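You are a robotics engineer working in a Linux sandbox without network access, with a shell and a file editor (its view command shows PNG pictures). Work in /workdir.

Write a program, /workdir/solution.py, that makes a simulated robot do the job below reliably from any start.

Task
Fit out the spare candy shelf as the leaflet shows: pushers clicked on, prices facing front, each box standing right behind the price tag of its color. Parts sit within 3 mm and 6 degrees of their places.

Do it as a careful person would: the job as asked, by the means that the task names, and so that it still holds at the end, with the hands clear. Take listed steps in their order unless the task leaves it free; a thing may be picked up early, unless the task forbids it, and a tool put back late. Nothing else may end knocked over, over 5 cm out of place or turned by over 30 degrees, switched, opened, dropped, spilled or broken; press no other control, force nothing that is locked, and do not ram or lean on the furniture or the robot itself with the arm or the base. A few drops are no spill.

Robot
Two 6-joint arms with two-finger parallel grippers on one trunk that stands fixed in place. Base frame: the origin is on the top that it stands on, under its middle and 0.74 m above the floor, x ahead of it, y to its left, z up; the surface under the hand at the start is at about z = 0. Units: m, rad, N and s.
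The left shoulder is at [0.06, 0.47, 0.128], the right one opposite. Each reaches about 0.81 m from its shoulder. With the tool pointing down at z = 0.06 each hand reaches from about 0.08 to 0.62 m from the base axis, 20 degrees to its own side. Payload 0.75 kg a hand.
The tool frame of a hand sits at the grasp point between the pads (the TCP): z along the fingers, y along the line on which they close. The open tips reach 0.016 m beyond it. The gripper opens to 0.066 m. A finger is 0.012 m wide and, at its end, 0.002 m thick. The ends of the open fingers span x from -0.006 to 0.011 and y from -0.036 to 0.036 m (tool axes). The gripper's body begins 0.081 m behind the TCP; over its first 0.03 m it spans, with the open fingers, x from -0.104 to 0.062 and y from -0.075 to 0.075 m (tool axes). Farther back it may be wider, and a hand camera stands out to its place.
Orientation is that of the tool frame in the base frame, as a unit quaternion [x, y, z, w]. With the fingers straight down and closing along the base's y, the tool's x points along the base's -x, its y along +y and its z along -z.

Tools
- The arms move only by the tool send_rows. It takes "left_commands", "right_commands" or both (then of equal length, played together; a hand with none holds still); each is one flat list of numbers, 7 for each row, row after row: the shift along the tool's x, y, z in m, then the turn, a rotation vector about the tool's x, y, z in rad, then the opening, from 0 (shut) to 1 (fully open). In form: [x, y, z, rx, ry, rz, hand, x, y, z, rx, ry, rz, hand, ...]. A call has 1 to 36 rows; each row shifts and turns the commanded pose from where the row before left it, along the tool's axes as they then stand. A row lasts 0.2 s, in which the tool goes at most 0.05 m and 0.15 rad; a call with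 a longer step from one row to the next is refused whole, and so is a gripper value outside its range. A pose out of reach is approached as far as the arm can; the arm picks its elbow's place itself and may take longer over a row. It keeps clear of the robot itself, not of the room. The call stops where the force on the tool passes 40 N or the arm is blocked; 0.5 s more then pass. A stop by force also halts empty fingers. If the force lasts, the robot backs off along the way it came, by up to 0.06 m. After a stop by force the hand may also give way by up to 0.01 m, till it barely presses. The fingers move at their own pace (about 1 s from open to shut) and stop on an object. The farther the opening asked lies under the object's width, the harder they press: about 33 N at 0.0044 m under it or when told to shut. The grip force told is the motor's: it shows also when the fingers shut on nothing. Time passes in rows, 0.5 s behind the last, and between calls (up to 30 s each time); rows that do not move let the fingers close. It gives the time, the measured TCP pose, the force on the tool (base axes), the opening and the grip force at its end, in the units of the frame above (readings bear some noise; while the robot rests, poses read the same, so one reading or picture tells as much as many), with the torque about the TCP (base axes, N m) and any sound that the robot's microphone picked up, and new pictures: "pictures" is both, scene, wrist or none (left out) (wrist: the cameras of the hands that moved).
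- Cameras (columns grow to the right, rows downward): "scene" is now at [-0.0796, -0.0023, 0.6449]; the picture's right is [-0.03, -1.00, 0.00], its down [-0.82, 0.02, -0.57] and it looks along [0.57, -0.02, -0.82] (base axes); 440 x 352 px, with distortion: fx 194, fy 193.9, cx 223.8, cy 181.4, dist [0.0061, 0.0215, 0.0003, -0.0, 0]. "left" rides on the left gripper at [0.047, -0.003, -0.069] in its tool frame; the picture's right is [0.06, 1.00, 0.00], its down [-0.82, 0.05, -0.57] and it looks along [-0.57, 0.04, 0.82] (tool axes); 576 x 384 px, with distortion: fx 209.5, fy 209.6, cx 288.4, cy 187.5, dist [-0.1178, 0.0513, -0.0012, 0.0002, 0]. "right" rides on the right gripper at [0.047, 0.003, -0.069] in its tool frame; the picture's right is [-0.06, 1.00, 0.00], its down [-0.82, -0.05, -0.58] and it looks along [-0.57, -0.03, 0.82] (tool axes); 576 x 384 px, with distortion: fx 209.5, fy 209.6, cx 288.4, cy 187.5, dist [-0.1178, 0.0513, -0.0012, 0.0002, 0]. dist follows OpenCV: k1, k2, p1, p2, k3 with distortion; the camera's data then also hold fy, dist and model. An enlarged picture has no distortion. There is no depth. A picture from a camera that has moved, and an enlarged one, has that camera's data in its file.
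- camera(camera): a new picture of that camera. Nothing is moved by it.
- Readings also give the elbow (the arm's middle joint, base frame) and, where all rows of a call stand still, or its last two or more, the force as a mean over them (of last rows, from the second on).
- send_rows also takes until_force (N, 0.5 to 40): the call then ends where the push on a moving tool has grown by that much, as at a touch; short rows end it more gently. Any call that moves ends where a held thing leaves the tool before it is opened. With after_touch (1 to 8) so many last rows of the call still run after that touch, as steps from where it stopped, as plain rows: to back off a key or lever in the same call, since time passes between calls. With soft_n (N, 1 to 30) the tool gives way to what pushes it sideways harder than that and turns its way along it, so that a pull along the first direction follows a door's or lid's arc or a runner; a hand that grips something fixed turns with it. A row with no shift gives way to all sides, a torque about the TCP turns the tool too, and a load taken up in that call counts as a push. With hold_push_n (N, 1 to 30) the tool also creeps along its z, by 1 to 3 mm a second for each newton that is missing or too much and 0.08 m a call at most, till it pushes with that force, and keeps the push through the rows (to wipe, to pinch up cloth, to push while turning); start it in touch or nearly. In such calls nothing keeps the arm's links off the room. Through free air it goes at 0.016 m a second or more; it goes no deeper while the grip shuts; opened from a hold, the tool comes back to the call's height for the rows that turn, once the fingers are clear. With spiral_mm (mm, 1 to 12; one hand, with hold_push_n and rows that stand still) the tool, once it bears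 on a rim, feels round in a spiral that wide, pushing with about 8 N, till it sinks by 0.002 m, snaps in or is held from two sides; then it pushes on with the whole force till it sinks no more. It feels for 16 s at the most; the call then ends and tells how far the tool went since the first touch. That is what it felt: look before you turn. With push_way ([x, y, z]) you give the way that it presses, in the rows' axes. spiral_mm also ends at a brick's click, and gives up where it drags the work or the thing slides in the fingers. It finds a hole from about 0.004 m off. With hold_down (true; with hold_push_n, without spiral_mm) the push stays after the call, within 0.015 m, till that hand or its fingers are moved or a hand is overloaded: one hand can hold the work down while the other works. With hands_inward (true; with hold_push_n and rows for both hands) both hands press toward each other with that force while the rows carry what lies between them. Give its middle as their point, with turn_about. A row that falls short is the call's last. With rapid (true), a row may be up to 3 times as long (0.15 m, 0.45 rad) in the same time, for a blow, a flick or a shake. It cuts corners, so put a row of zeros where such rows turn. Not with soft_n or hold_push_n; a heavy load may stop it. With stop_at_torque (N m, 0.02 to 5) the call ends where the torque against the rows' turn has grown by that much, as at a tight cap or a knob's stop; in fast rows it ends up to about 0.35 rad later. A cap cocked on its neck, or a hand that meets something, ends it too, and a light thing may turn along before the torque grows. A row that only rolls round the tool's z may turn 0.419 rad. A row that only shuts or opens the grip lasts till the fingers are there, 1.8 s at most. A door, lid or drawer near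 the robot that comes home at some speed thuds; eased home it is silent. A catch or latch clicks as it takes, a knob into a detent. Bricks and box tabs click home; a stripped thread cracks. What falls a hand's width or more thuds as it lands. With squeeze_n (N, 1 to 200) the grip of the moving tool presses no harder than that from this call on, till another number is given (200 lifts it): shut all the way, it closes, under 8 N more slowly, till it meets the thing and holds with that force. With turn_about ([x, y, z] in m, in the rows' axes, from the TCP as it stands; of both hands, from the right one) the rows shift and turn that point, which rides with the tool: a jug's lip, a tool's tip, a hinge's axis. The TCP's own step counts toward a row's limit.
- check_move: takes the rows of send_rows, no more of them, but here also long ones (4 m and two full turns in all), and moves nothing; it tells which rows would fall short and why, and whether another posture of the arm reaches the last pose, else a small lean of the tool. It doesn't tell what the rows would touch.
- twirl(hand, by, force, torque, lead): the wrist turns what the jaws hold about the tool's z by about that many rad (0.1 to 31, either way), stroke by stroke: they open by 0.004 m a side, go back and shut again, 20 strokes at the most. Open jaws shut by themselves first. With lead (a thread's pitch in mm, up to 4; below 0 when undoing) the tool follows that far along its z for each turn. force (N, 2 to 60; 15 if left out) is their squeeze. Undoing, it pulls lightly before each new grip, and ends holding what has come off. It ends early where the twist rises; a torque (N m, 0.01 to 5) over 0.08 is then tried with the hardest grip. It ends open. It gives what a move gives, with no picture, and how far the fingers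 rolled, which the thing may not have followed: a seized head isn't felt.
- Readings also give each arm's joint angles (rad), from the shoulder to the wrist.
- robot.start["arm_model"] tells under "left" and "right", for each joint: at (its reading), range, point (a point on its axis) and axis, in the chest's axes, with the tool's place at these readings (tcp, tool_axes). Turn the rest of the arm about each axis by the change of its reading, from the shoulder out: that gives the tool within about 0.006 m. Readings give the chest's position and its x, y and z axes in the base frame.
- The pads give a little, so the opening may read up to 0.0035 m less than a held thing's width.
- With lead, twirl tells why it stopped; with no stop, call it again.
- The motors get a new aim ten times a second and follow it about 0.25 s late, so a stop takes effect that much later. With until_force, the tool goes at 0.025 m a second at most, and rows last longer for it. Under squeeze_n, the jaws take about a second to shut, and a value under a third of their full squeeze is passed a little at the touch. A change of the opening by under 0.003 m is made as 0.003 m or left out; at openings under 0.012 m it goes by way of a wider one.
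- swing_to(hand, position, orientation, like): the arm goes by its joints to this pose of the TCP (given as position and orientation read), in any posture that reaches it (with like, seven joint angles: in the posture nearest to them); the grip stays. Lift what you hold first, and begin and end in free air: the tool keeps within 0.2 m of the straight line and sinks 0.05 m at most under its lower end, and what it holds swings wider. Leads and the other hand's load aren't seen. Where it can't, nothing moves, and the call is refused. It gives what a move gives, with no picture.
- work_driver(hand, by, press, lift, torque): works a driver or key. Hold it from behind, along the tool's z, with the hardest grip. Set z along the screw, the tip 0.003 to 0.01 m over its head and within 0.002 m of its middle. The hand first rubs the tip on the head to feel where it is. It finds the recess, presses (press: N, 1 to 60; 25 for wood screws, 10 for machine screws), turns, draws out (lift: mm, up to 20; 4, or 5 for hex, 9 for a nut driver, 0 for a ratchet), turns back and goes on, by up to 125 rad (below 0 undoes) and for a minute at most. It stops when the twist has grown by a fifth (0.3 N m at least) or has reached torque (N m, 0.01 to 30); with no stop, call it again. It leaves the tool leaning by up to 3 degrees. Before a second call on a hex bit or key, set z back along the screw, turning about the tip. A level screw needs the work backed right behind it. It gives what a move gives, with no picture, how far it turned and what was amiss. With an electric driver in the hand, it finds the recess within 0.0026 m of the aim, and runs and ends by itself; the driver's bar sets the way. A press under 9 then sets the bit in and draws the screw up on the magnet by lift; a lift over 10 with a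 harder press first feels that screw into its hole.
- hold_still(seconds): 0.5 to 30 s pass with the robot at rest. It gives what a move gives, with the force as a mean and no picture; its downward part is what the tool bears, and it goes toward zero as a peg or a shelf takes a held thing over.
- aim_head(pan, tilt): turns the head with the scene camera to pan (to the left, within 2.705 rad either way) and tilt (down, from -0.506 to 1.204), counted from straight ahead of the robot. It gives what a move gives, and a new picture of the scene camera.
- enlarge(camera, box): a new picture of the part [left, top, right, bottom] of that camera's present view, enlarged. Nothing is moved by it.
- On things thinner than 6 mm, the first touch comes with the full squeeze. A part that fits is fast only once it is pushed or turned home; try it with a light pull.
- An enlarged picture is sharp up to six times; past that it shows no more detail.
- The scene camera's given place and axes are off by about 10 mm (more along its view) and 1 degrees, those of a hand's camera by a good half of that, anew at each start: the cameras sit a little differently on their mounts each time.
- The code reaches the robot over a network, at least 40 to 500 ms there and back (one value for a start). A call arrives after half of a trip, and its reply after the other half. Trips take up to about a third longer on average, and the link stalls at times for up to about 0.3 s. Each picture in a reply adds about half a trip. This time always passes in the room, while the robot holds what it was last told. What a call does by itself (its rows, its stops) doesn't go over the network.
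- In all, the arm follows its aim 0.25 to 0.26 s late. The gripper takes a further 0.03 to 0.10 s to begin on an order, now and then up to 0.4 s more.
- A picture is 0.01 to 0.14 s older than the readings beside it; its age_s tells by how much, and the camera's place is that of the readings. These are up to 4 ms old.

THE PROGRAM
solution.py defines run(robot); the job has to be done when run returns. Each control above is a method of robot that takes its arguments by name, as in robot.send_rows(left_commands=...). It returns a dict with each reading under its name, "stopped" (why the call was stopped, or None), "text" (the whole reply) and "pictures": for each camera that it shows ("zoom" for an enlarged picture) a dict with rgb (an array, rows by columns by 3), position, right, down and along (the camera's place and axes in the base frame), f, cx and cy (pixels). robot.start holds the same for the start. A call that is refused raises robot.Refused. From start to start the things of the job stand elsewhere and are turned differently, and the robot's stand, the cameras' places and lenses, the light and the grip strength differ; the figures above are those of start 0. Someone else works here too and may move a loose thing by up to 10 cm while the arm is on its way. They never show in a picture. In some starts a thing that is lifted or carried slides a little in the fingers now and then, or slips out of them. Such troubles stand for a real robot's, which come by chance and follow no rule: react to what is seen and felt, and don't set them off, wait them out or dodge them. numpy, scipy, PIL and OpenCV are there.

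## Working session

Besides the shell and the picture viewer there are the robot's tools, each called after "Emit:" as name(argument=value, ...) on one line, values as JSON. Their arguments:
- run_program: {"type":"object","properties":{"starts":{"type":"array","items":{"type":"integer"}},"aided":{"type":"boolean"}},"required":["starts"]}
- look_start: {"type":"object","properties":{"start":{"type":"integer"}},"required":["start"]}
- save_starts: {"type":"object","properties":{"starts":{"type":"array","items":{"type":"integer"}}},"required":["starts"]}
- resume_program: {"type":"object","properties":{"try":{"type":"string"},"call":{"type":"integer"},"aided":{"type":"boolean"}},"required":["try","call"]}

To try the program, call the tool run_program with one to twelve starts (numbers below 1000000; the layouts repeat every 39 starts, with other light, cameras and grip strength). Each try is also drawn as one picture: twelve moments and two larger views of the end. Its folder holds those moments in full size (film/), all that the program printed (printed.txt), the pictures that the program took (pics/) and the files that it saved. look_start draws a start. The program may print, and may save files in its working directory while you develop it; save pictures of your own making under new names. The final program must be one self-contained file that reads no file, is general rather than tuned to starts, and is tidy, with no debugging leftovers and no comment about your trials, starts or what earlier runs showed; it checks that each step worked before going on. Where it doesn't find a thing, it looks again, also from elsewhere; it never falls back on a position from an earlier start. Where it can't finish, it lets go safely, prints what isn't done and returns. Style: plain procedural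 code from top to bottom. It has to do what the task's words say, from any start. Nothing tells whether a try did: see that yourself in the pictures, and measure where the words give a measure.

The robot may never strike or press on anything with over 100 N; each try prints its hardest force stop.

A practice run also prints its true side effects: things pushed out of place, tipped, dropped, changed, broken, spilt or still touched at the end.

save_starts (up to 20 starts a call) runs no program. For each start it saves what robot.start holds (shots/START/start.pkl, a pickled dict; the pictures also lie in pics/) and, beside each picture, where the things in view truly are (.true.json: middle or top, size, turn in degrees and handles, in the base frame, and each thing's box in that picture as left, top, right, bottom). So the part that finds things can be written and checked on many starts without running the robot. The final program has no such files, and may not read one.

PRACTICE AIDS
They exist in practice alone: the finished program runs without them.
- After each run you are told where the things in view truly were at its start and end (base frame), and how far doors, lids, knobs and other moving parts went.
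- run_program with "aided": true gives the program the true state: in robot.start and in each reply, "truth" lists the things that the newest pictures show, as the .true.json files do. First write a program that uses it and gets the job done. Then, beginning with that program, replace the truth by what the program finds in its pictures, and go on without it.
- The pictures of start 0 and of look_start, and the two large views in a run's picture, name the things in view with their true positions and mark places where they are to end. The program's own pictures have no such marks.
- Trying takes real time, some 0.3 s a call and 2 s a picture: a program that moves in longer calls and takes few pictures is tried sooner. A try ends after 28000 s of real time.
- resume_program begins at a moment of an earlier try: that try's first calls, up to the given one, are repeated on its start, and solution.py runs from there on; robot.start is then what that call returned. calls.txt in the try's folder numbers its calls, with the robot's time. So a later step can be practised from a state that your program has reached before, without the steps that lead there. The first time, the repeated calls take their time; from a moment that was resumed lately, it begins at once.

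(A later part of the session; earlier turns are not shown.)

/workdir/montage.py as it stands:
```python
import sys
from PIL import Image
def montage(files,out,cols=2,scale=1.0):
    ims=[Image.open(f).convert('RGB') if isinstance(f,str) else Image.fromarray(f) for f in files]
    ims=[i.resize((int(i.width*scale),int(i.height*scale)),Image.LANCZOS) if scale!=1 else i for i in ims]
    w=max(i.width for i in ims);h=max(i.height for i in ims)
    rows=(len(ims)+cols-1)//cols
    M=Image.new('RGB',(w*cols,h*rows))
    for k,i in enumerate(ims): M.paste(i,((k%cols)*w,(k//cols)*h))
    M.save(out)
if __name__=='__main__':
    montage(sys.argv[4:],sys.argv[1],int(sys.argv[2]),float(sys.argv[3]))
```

Emit:
run_program(starts=[0,5,13,21,7,31])

```text
start 0: the program ran to its end; ended at 3297 s after 2263 calls; force stops 0; side effects: none; picture: runs/014_start0/film.png
truly, at the start (base frame, m): lane divider middle [0.346, 0.325, 0.033], turned -89.0 degrees; lane divider middle [0.347, 0.27, 0.033], turned -89.0 degrees; red price tag middle [0.466, -0.322, 0.023], turned -99.0 degrees; raisin box middle [0.363, -0.413, 0.05], turned -99.0 degrees; green price tag middle [0.292, -0.296, 0.023], turned -99.0 degrees; mint box middle [0.45, -0.426, 0.05], turned -99.0 degrees; yellow price tag middle [0.379, -0.309, 0.023], turned -99.0 degrees; fruit chew box middle [0.291, -0.398, 0.05], turned -178.0 degrees; lane pusher middle [0.258, 0.188, 0.036], turned -89.0 degrees; lane pusher middle [0.324, 0.195, 0.022], turned 79.0 degrees; lane pusher middle [0.434, 0.191, 0.036], turned -89.0 degrees; spare candy shelf middle [0.365, -0.052, 0.03], turned -89.0 degrees; divider tray middle [0.347, 0.245, 0.009], turned -89.0 degrees; candy tray middle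 [0.37, -0.364, 0.007], turned -99.0 degrees; candy shelf leaflet middle [0.595, 0.251, 0.133], turned -89.0 degrees
truly, at the end (base frame, m): lane divider middle [0.371, 0.002, 0.034], turned 88.0 degrees; lane divider middle [0.369, -0.079, 0.034], turned 88.0 degrees; red price tag middle [0.238, 0.049, 0.002], turned 85.0 degrees; raisin box middle [0.287, 0.046, 0.051], turned 88.0 degrees; green price tag middle [0.291, -0.296, 0.023], turned -98.0 degrees; mint box middle [0.283, -0.037, 0.051], turned 88.0 degrees; yellow price tag middle [0.26, -0.117, 0.027], turned -92.0 degrees; fruit chew box middle [0.28, -0.116, 0.051], turned -92.0 degrees; lane pusher middle [0.427, -0.04, 0.041], turned -92.0 degrees; lane pusher middle [0.425, -0.121, 0.041], turned -92.0 degrees; lane pusher middle [0.43, 0.04, 0.041], turned -92.0 degrees; candy tray middle [0.37, -0.364, 0.007], turned -98.0 degrees; divider tray middle [0.348, 0.246, 0.009], turned -88.0 degrees
TROUBLE the divider doesn't go in [847.9, 521]
TROUBLE the pusher is not where it was [1065.7, 652]
TROUBLE the red price tag doesn't go in [1585.2, 995]
TROUBLE the red price tag doesn't go in [1841.7, 1197]
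TROUBLE the red price tag doesn't go in [2123.5, 1414]
TROUBLE the green price tag is not where it was [2148.1, 1428]
TROUBLE no way to take it there was found [2150.8, 1435]
TROUBLE no way to take it there was found [2150.8, 1441]
TROUBLE the yellow price tag doesn't go in [2433.7, 1655]
TROUBLE the yellow price tag doesn't go in [2706.3, 1866]
TROUBLE the yellow price tag doesn't go in [2956.5, 2064]
TROUBLE no way to take it there was found [3065.5, 2131]
TROUBLE no free way for the left arm [3203.3, 2208]

start 5: the program ran to its end; ended at 2904 s after 2542 calls; force stops 0; side effects: cs tag2 is still touched; picture: runs/014_start5/film.png
truly, at the start (base frame, m): lane divider middle [0.283, 0.315, 0.033], turned -82.0 degrees; lane divider middle [0.291, 0.261, 0.033], turned -82.0 degrees; red price tag middle [0.413, -0.271, 0.023], turned -74.0 degrees; raisin box middle [0.379, -0.417, 0.05], turned 106.0 degrees; green price tag middle [0.244, -0.32, 0.023], turned -74.0 degrees; mint box middle [0.442, -0.372, 0.05], turned -74.0 degrees; yellow price tag middle [0.328, -0.296, 0.023], turned -74.0 degrees; fruit chew box middle [0.273, -0.421, 0.05], turned -74.0 degrees; lane pusher middle [0.212, 0.169, 0.036], turned -82.0 degrees; lane pusher middle [0.3, 0.181, 0.036], turned -82.0 degrees; lane pusher middle [0.387, 0.193, 0.036], turned -82.0 degrees; divider tray middle [0.294, 0.236, 0.009], turned -82.0 degrees; spare candy shelf middle [0.325, -0.063, 0.03], turned -89.0 degrees; candy shelf leaflet middle [0.558, 0.239, 0.133], turned -89.0 degrees; candy tray middle [0.344, -0.349, 0.007], turned -74.0 degrees
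truly, at the end (base frame, m): lane divider middle [0.321, -0.02, 0.034], turned -90.0 degrees; lane divider middle [0.321, -0.101, 0.034], turned 90.0 degrees; red price tag middle [0.243, 0.085, 0.002], turned -10.0 degrees; raisin box middle [0.379, -0.417, 0.05], turned 106.0 degrees; green price tag middle [0.212, -0.06, 0.033], turned -88.0 degrees; mint box middle [0.442, -0.372, 0.05], turned -74.0 degrees; yellow price tag middle [0.213, -0.14, 0.131], turned -90.0 degrees; fruit chew box middle [0.273, -0.421, 0.05], turned -74.0 degrees; lane pusher middle [0.379, -0.141, 0.041], turned -89.0 degrees; lane pusher middle [0.379, -0.06, 0.041], turned -90.0 degrees; lane pusher middle [0.378, 0.021, 0.041], turned -90.0 degrees; spare candy shelf middle [0.327, -0.061, 0.03], turned -90.0 degrees; candy tray middle [0.343, -0.349, 0.007], turned -74.0 degrees; divider tray middle [0.294, 0.236, 0.009], turned -82.0 degrees
TROUBLE the divider doesn't go in [594.5, 401]
TROUBLE the red price tag doesn't go in [1205.2, 873]
TROUBLE the red price tag doesn't go in [1434.9, 1089]
TROUBLE the red price tag doesn't go in [1652.9, 1297]
TROUBLE the green price tag doesn't go in [1865.9, 1496]
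TROUBLE the green price tag doesn't go in [2056.8, 1687]
TROUBLE the green price tag doesn't go in [2252.0, 1881]
TROUBLE the yellow price tag doesn't go in [2473.5, 2091]
TROUBLE the yellow price tag doesn't go in [2669.2, 2284]
TROUBLE the yellow price tag doesn't go in [2869.9, 2479]
TROUBLE no way to take it there was found [2880.0, 2488]
TROUBLE no way to take it there was found [2880.0, 2494]
TROUBLE no way to take it there was found [2880.0, 2500]
TROUBLE no way to take it there was found [2880.0, 2506]
TROUBLE no way to take it there was found [2880.0, 2512]
TROUBLE no way to take it there was found [2880.0, 2518]
TROUBLE no way to take it there was found [2880.0, 2524]
TROUBLE no way to take it there was found [2880.0, 2530]
TROUBLE no way to take it there was found [2880.0, 2536]

start 13: the program ran to its end; ended at 2355 s after 1992 calls; force stops 0; side effects: none; picture: runs/014_start13/film.png
truly, at the start (base frame, m): lane divider middle [0.219, 0.335, 0.033], turned -83.0 degrees; lane divider middle [0.226, 0.281, 0.033], turned -83.0 degrees; red price tag middle [0.464, -0.262, 0.023], turned -67.0 degrees; raisin box middle [0.424, -0.393, 0.05], turned -67.0 degrees; green price tag middle [0.302, -0.331, 0.023], turned -67.0 degrees; mint box middle [0.505, -0.358, 0.05], turned -67.0 degrees; yellow price tag middle [0.383, -0.297, 0.023], turned -67.0 degrees; fruit chew box middle [0.35, -0.443, 0.05], turned 91.0 degrees; lane pusher middle [0.134, 0.209, 0.022], turned -5.0 degrees; lane pusher middle [0.234, 0.201, 0.036], turned -83.0 degrees; lane pusher middle [0.321, 0.212, 0.036], turned -83.0 degrees; spare candy shelf middle [0.32, -0.022, 0.03], turned -78.0 degrees; divider tray middle [0.229, 0.256,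 0.009], turned -83.0 degrees; candy tray middle [0.404, -0.347, 0.007], turned -67.0 degrees; candy shelf leaflet middle [0.485, 0.321, 0.133], turned -78.0 degrees
truly, at the end (base frame, m): lane divider middle [0.323, -0.068, 0.034], turned -77.0 degrees; lane divider middle [0.305, 0.012, 0.034], turned -77.0 degrees; red price tag middle [0.166, 0.16, 0.011], turned 114.0 degrees; raisin box middle [0.212, 0.032, 0.051], turned 103.0 degrees; green price tag middle [0.211, -0.053, 0.027], turned -77.0 degrees; mint box middle [0.23, -0.048, 0.051], turned -76.0 degrees; yellow price tag middle [0.379, -0.298, 0.023], turned -66.0 degrees; fruit chew box middle [0.25, -0.127, 0.051], turned 104.0 degrees; lane pusher middle [0.39, -0.093, 0.041], turned -77.0 degrees; lane pusher middle [0.371, -0.014, 0.041], turned -77.0 degrees; lane pusher middle [0.352, 0.064, 0.041], turned -77.0 degrees; divider tray middle [0.228, 0.26, 0.009], turned -83.0 degrees; candy tray middle [0.403, -0.348, 0.007], turned -66.0 degrees; candy shelf leaflet middle [0.485, 0.321, 0.133], turned -78.0 degrees
TROUBLE the red price tag doesn't go in [997.2, 741]
TROUBLE the red price tag doesn't go in [1213.6, 951]
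TROUBLE the red price tag doesn't go in [1432.7, 1164]
TROUBLE the green price tag doesn't go in [1647.3, 1368]
TROUBLE the green price tag doesn't go in [1863.8, 1577]
TROUBLE the green price tag doesn't go in [2070.5, 1781]
TROUBLE the yellow price tag is not where it was [2096.5, 1796]
TROUBLE no way to take it there was found [2098.8, 1803]
TROUBLE no way to take it there was found [2098.8, 1809]
TROUBLE no way to take it there was found [2186.8, 1873]

start 21: the program ran to its end; ended at 2594 s after 1848 calls; force stops 0; side effects: none; picture: runs/014_start21/film.png
truly, at the start (base frame, m): lane divider middle [0.311, 0.436, 0.033], turned -91.0 degrees; lane divider middle [0.31, 0.381, 0.033], turned -91.0 degrees; red price tag middle [0.486, -0.21, 0.023], turned -103.0 degrees; raisin box middle [0.36, -0.307, 0.05], turned -146.0 degrees; green price tag middle [0.314, -0.17, 0.023], turned -103.0 degrees; mint box middle [0.452, -0.32, 0.05], turned 4.0 degrees; yellow price tag middle [0.4, -0.19, 0.023], turned -103.0 degrees; fruit chew box middle [0.291, -0.272, 0.05], turned -103.0 degrees; lane pusher middle [0.218, 0.303, 0.036], turned -91.0 degrees; lane pusher middle [0.289, 0.294, 0.022], turned 165.0 degrees; lane pusher middle [0.373, 0.3, 0.022], turned 98.0 degrees; spare candy shelf middle [0.34, 0.064, 0.03], turned -89.0 degrees; divider tray middle [0.31, 0.356, 0.009], turned -91.0 degrees; candy tray middle [0.388, -0.243, 0.007], turned -103.0 degrees; candy shelf leaflet middle [0.568, 0.37, 0.133], turned -89.0 degrees
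truly, at the end (base frame, m): lane divider middle [0.338, 0.02, 0.034], turned 92.0 degrees; lane divider middle [0.334, 0.101, 0.034], turned 92.0 degrees; red price tag middle [0.223, 0.141, 0.033], turned 93.0 degrees; raisin box middle [0.248, 0.138, 0.051], turned -87.0 degrees; green price tag middle [0.315, -0.17, 0.023], turned -103.0 degrees; mint box middle [0.249, 0.058, 0.051], turned 92.0 degrees; yellow price tag middle [0.232, -0.024, 0.027], turned 92.0 degrees; fruit chew box middle [0.254, -0.023, 0.051], turned -87.0 degrees; lane pusher middle [0.39, 0.144, 0.041], turned -88.0 degrees; lane pusher middle [0.397, -0.018, 0.041], turned -88.0 degrees; lane pusher middle [0.394, 0.063, 0.041], turned -88.0 degrees; divider tray middle [0.31, 0.356, 0.009], turned -91.0 degrees; candy tray middle [0.388, -0.243, 0.007], turned -103.0 degrees; candy shelf leaflet middle [0.568, 0.37, 0.133], turned -89.0 degrees
TROUBLE the right arm can't reach along its way [749.0, 421]
TROUBLE the red price tag doesn't go in [1139.6, 702]
TROUBLE the red price tag doesn't go in [1449.9, 947]
TROUBLE the green price tag is not where it was [1472.4, 961]
TROUBLE no way to take it there was found [1475.0, 968]
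TROUBLE no way to take it there was found [1475.0, 974]
TROUBLE the yellow price tag doesn't go in [1759.5, 1201]
TROUBLE the yellow price tag doesn't go in [2010.9, 1411]
TROUBLE the yellow price tag doesn't go in [2259.5, 1620]
TROUBLE no way to take it there was found [2363.5, 1691]

start 7: the program ran to its end; ended at 3367 s after 3072 calls; force stops 0; side effects: none; picture: runs/014_start7/film.png
truly, at the start (base frame, m): lane divider middle [0.369, 0.296, 0.033], turned -97.0 degrees; lane divider middle [0.363, 0.242, 0.033], turned -97.0 degrees; red price tag middle [0.433, -0.335, 0.023], turned -98.0 degrees; raisin box middle [0.331, -0.427, 0.05], turned -98.0 degrees; green price tag middle [0.259, -0.311, 0.023], turned -98.0 degrees; mint box middle [0.435, -0.433, 0.05], turned 178.0 degrees; yellow price tag middle [0.346, -0.323, 0.023], turned -98.0 degrees; fruit chew box middle [0.244, -0.415, 0.05], turned -98.0 degrees; lane pusher middle [0.264, 0.173, 0.036], turned -97.0 degrees; lane pusher middle [0.351, 0.163, 0.036], turned -97.0 degrees; lane pusher middle [0.439, 0.152, 0.036], turned -97.0 degrees; divider tray middle [0.36, 0.217, 0.009], turned -97.0 degrees; spare candy shelf middle [0.36, -0.072, 0.03], turned -96.0 degrees; candy tray middle [0.338, -0.377, 0.007], turned -98.0 degrees; candy shelf leaflet middle [0.627, 0.2, 0.133], turned -96.0 degrees
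truly, at the end (base frame, m): lane divider middle [0.364, -0.031, 0.034], turned 83.0 degrees; lane divider middle [0.354, -0.111, 0.034], turned 83.0 degrees; red price tag middle [0.219, 0.057, 0.002], turned 30.0 degrees; raisin box middle [0.282, 0.02, 0.051], turned 84.0 degrees; green price tag middle [0.251, -0.058, 0.027], turned 83.0 degrees; mint box middle [0.273, -0.059, 0.051], turned -97.0 degrees; yellow price tag middle [0.25, -0.083, 0.039], turned -97.0 degrees; fruit chew box middle [0.264, -0.142, 0.051], turned -97.0 degrees; lane pusher middle [0.407, -0.158, 0.041], turned -97.0 degrees; lane pusher middle [0.351, 0.162, 0.036], turned -97.0 degrees; lane pusher middle [0.426, 0.003, 0.041], turned -97.0 degrees; candy tray middle [0.339, -0.377, 0.007], turned -98.0 degrees; divider tray middle [0.36, 0.217, 0.009], turned -97.0 degrees
TROUBLE the left arm stopped: the divider slipped out [500.8, 363]
TROUBLE no way to take it there was found [516.6, 373]
TROUBLE no way to take it there was found [516.6, 379]
TROUBLE the pusher doesn't go in [775.2, 596]
TROUBLE the pusher doesn't go in [963.0, 766]
TROUBLE the pusher doesn't go in [1150.3, 936]
TROUBLE the red price tag doesn't go in [1480.7, 1243]
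TROUBLE the red price tag doesn't go in [1709.6, 1467]
TROUBLE the red price tag doesn't go in [1919.2, 1677]
TROUBLE the green price tag doesn't go in [2146.5, 1893]
TROUBLE the green price tag doesn't go in [2334.2, 2088]
TROUBLE the green price tag doesn't go in [2547.4, 2305]
TROUBLE the yellow price tag doesn't go in [2745.6, 2502]
TROUBLE the yellow price tag doesn't go in [2920.4, 2689]
TROUBLE the yellow price tag doesn't go in [3098.7, 2879]
TROUBLE the green box is not where it was [3198.6, 2953]

start 31: the program ran to its end; ended at 1606 s after 851 calls; force stops 0; side effects: cs pusher0 is still touched; picture: runs/014_start31/film.png
truly, at the start (base frame, m): lane divider middle [0.353, 0.372, 0.033], turned -97.0 degrees; lane divider middle [0.346, 0.317, 0.033], turned -97.0 degrees; red price tag middle [0.437, -0.189, 0.023], turned -73.0 degrees; raisin box middle [0.384, -0.315, 0.05], turned -73.0 degrees; green price tag middle [0.269, -0.241, 0.023], turned -73.0 degrees; mint box middle [0.456, -0.265, 0.05], turned -88.0 degrees; yellow price tag middle [0.353, -0.215, 0.023], turned -73.0 degrees; fruit chew box middle [0.305, -0.322, 0.05], turned -162.0 degrees; lane pusher middle [0.24, 0.255, 0.022], turned -175.0 degrees; lane pusher middle [0.334, 0.238, 0.036], turned -97.0 degrees; lane pusher middle [0.421, 0.227, 0.036], turned -97.0 degrees; spare candy shelf middle [0.361, 0.027, 0.03], turned -92.0 degrees; candy tray middle [0.369, -0.267, 0.007], turned -73.0 degrees; divider tray middle [0.343, 0.293, 0.009], turned -97.0 degrees; candy shelf leaflet middle [0.604, 0.321, 0.133], turned -92.0 degrees
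truly, at the end (base frame, m): lane divider middle [0.238, 0.104, 0.02], turned -2.0 degrees; lane divider middle [0.346, 0.318, 0.033], turned -97.0 degrees; red price tag middle [0.438, -0.187, 0.023], turned -73.0 degrees; raisin box middle [0.385, -0.313, 0.05], turned -75.0 degrees; green price tag middle [0.27, -0.239, 0.023], turned -73.0 degrees; mint box middle [0.458, -0.264, 0.05], turned -88.0 degrees; yellow price tag middle [0.354, -0.213, 0.023], turned -73.0 degrees; fruit chew box middle [0.307, -0.317, 0.05], turned -142.0 degrees; lane pusher middle [0.286, 0.1, 0.232], turned -10.0 degrees; lane pusher middle [0.415, 0.107, 0.041], turned -92.0 degrees; lane pusher middle [0.421, 0.228, 0.036], turned -97.0 degrees; spare candy shelf middle [0.361, 0.028, 0.03], turned -92.0 degrees; divider tray middle [0.342, 0.293, 0.009], turned -97.0 degrees; candy tray middle [0.371, -0.266, 0.007], turned -73.0 degrees; candy shelf leaflet middle [0.604, 0.321, 0.133], turned -92.0 degrees
TROUBLE the divider doesn't go in [791.4, 429]
TROUBLE the divider is not where it was [824.8, 442]
TROUBLE the divider is not where it was [856.1, 455]
TROUBLE the divider is not where it was [880.7, 468]
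TROUBLE the divider is not where it was [905.7, 481]
TROUBLE the divider is not where it was [931.0, 494]
TROUBLE the pusher is not where it was [1080.3, 569]
TROUBLE the pusher is not where it was [1111.0, 582]
TROUBLE the pusher is not where it was [1141.9, 595]
TROUBLE the pusher is not where it was [1173.2, 608]
TROUBLE the pusher is not where it was [1204.3, 621]
TROUBLE the pusher is not where it was [1235.1, 634]
TROUBLE no way to take it there was found [1242.3, 641]
TROUBLE no way to take it there was found [1242.3, 647]
TROUBLE no way to take it there was found [1242.3, 653]
TROUBLE the green price tag is not where it was [1288.1, 664]
TROUBLE the green price tag is not where it was [1309.5, 677]
TROUBLE the green price tag is not where it was [1331.2, 690]
TROUBLE the yellow price tag is not where it was [1353.6, 703]
TROUBLE the yellow price tag is not where it was [1377.6, 716]
TROUBLE the yellow price tag is not where it was [1401.3, 729]
TROUBLE the red box is not where it was [1426.1, 742]
TROUBLE the red box is not where it was [1451.1, 755]
TROUBLE the red box is not where it was [1476.4, 768]
TROUBLE the green box is not where it was [1500.0, 781]
TROUBLE the green box is not where it was [1522.2, 794]
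TROUBLE the green box is not where it was [1544.4, 807]
TROUBLE the yellow box is not where it was [1565.0, 820]
TROUBLE the yellow box is not where it was [1581.6, 832]
TROUBLE the yellow box is not where it was [1598.4, 844]
```

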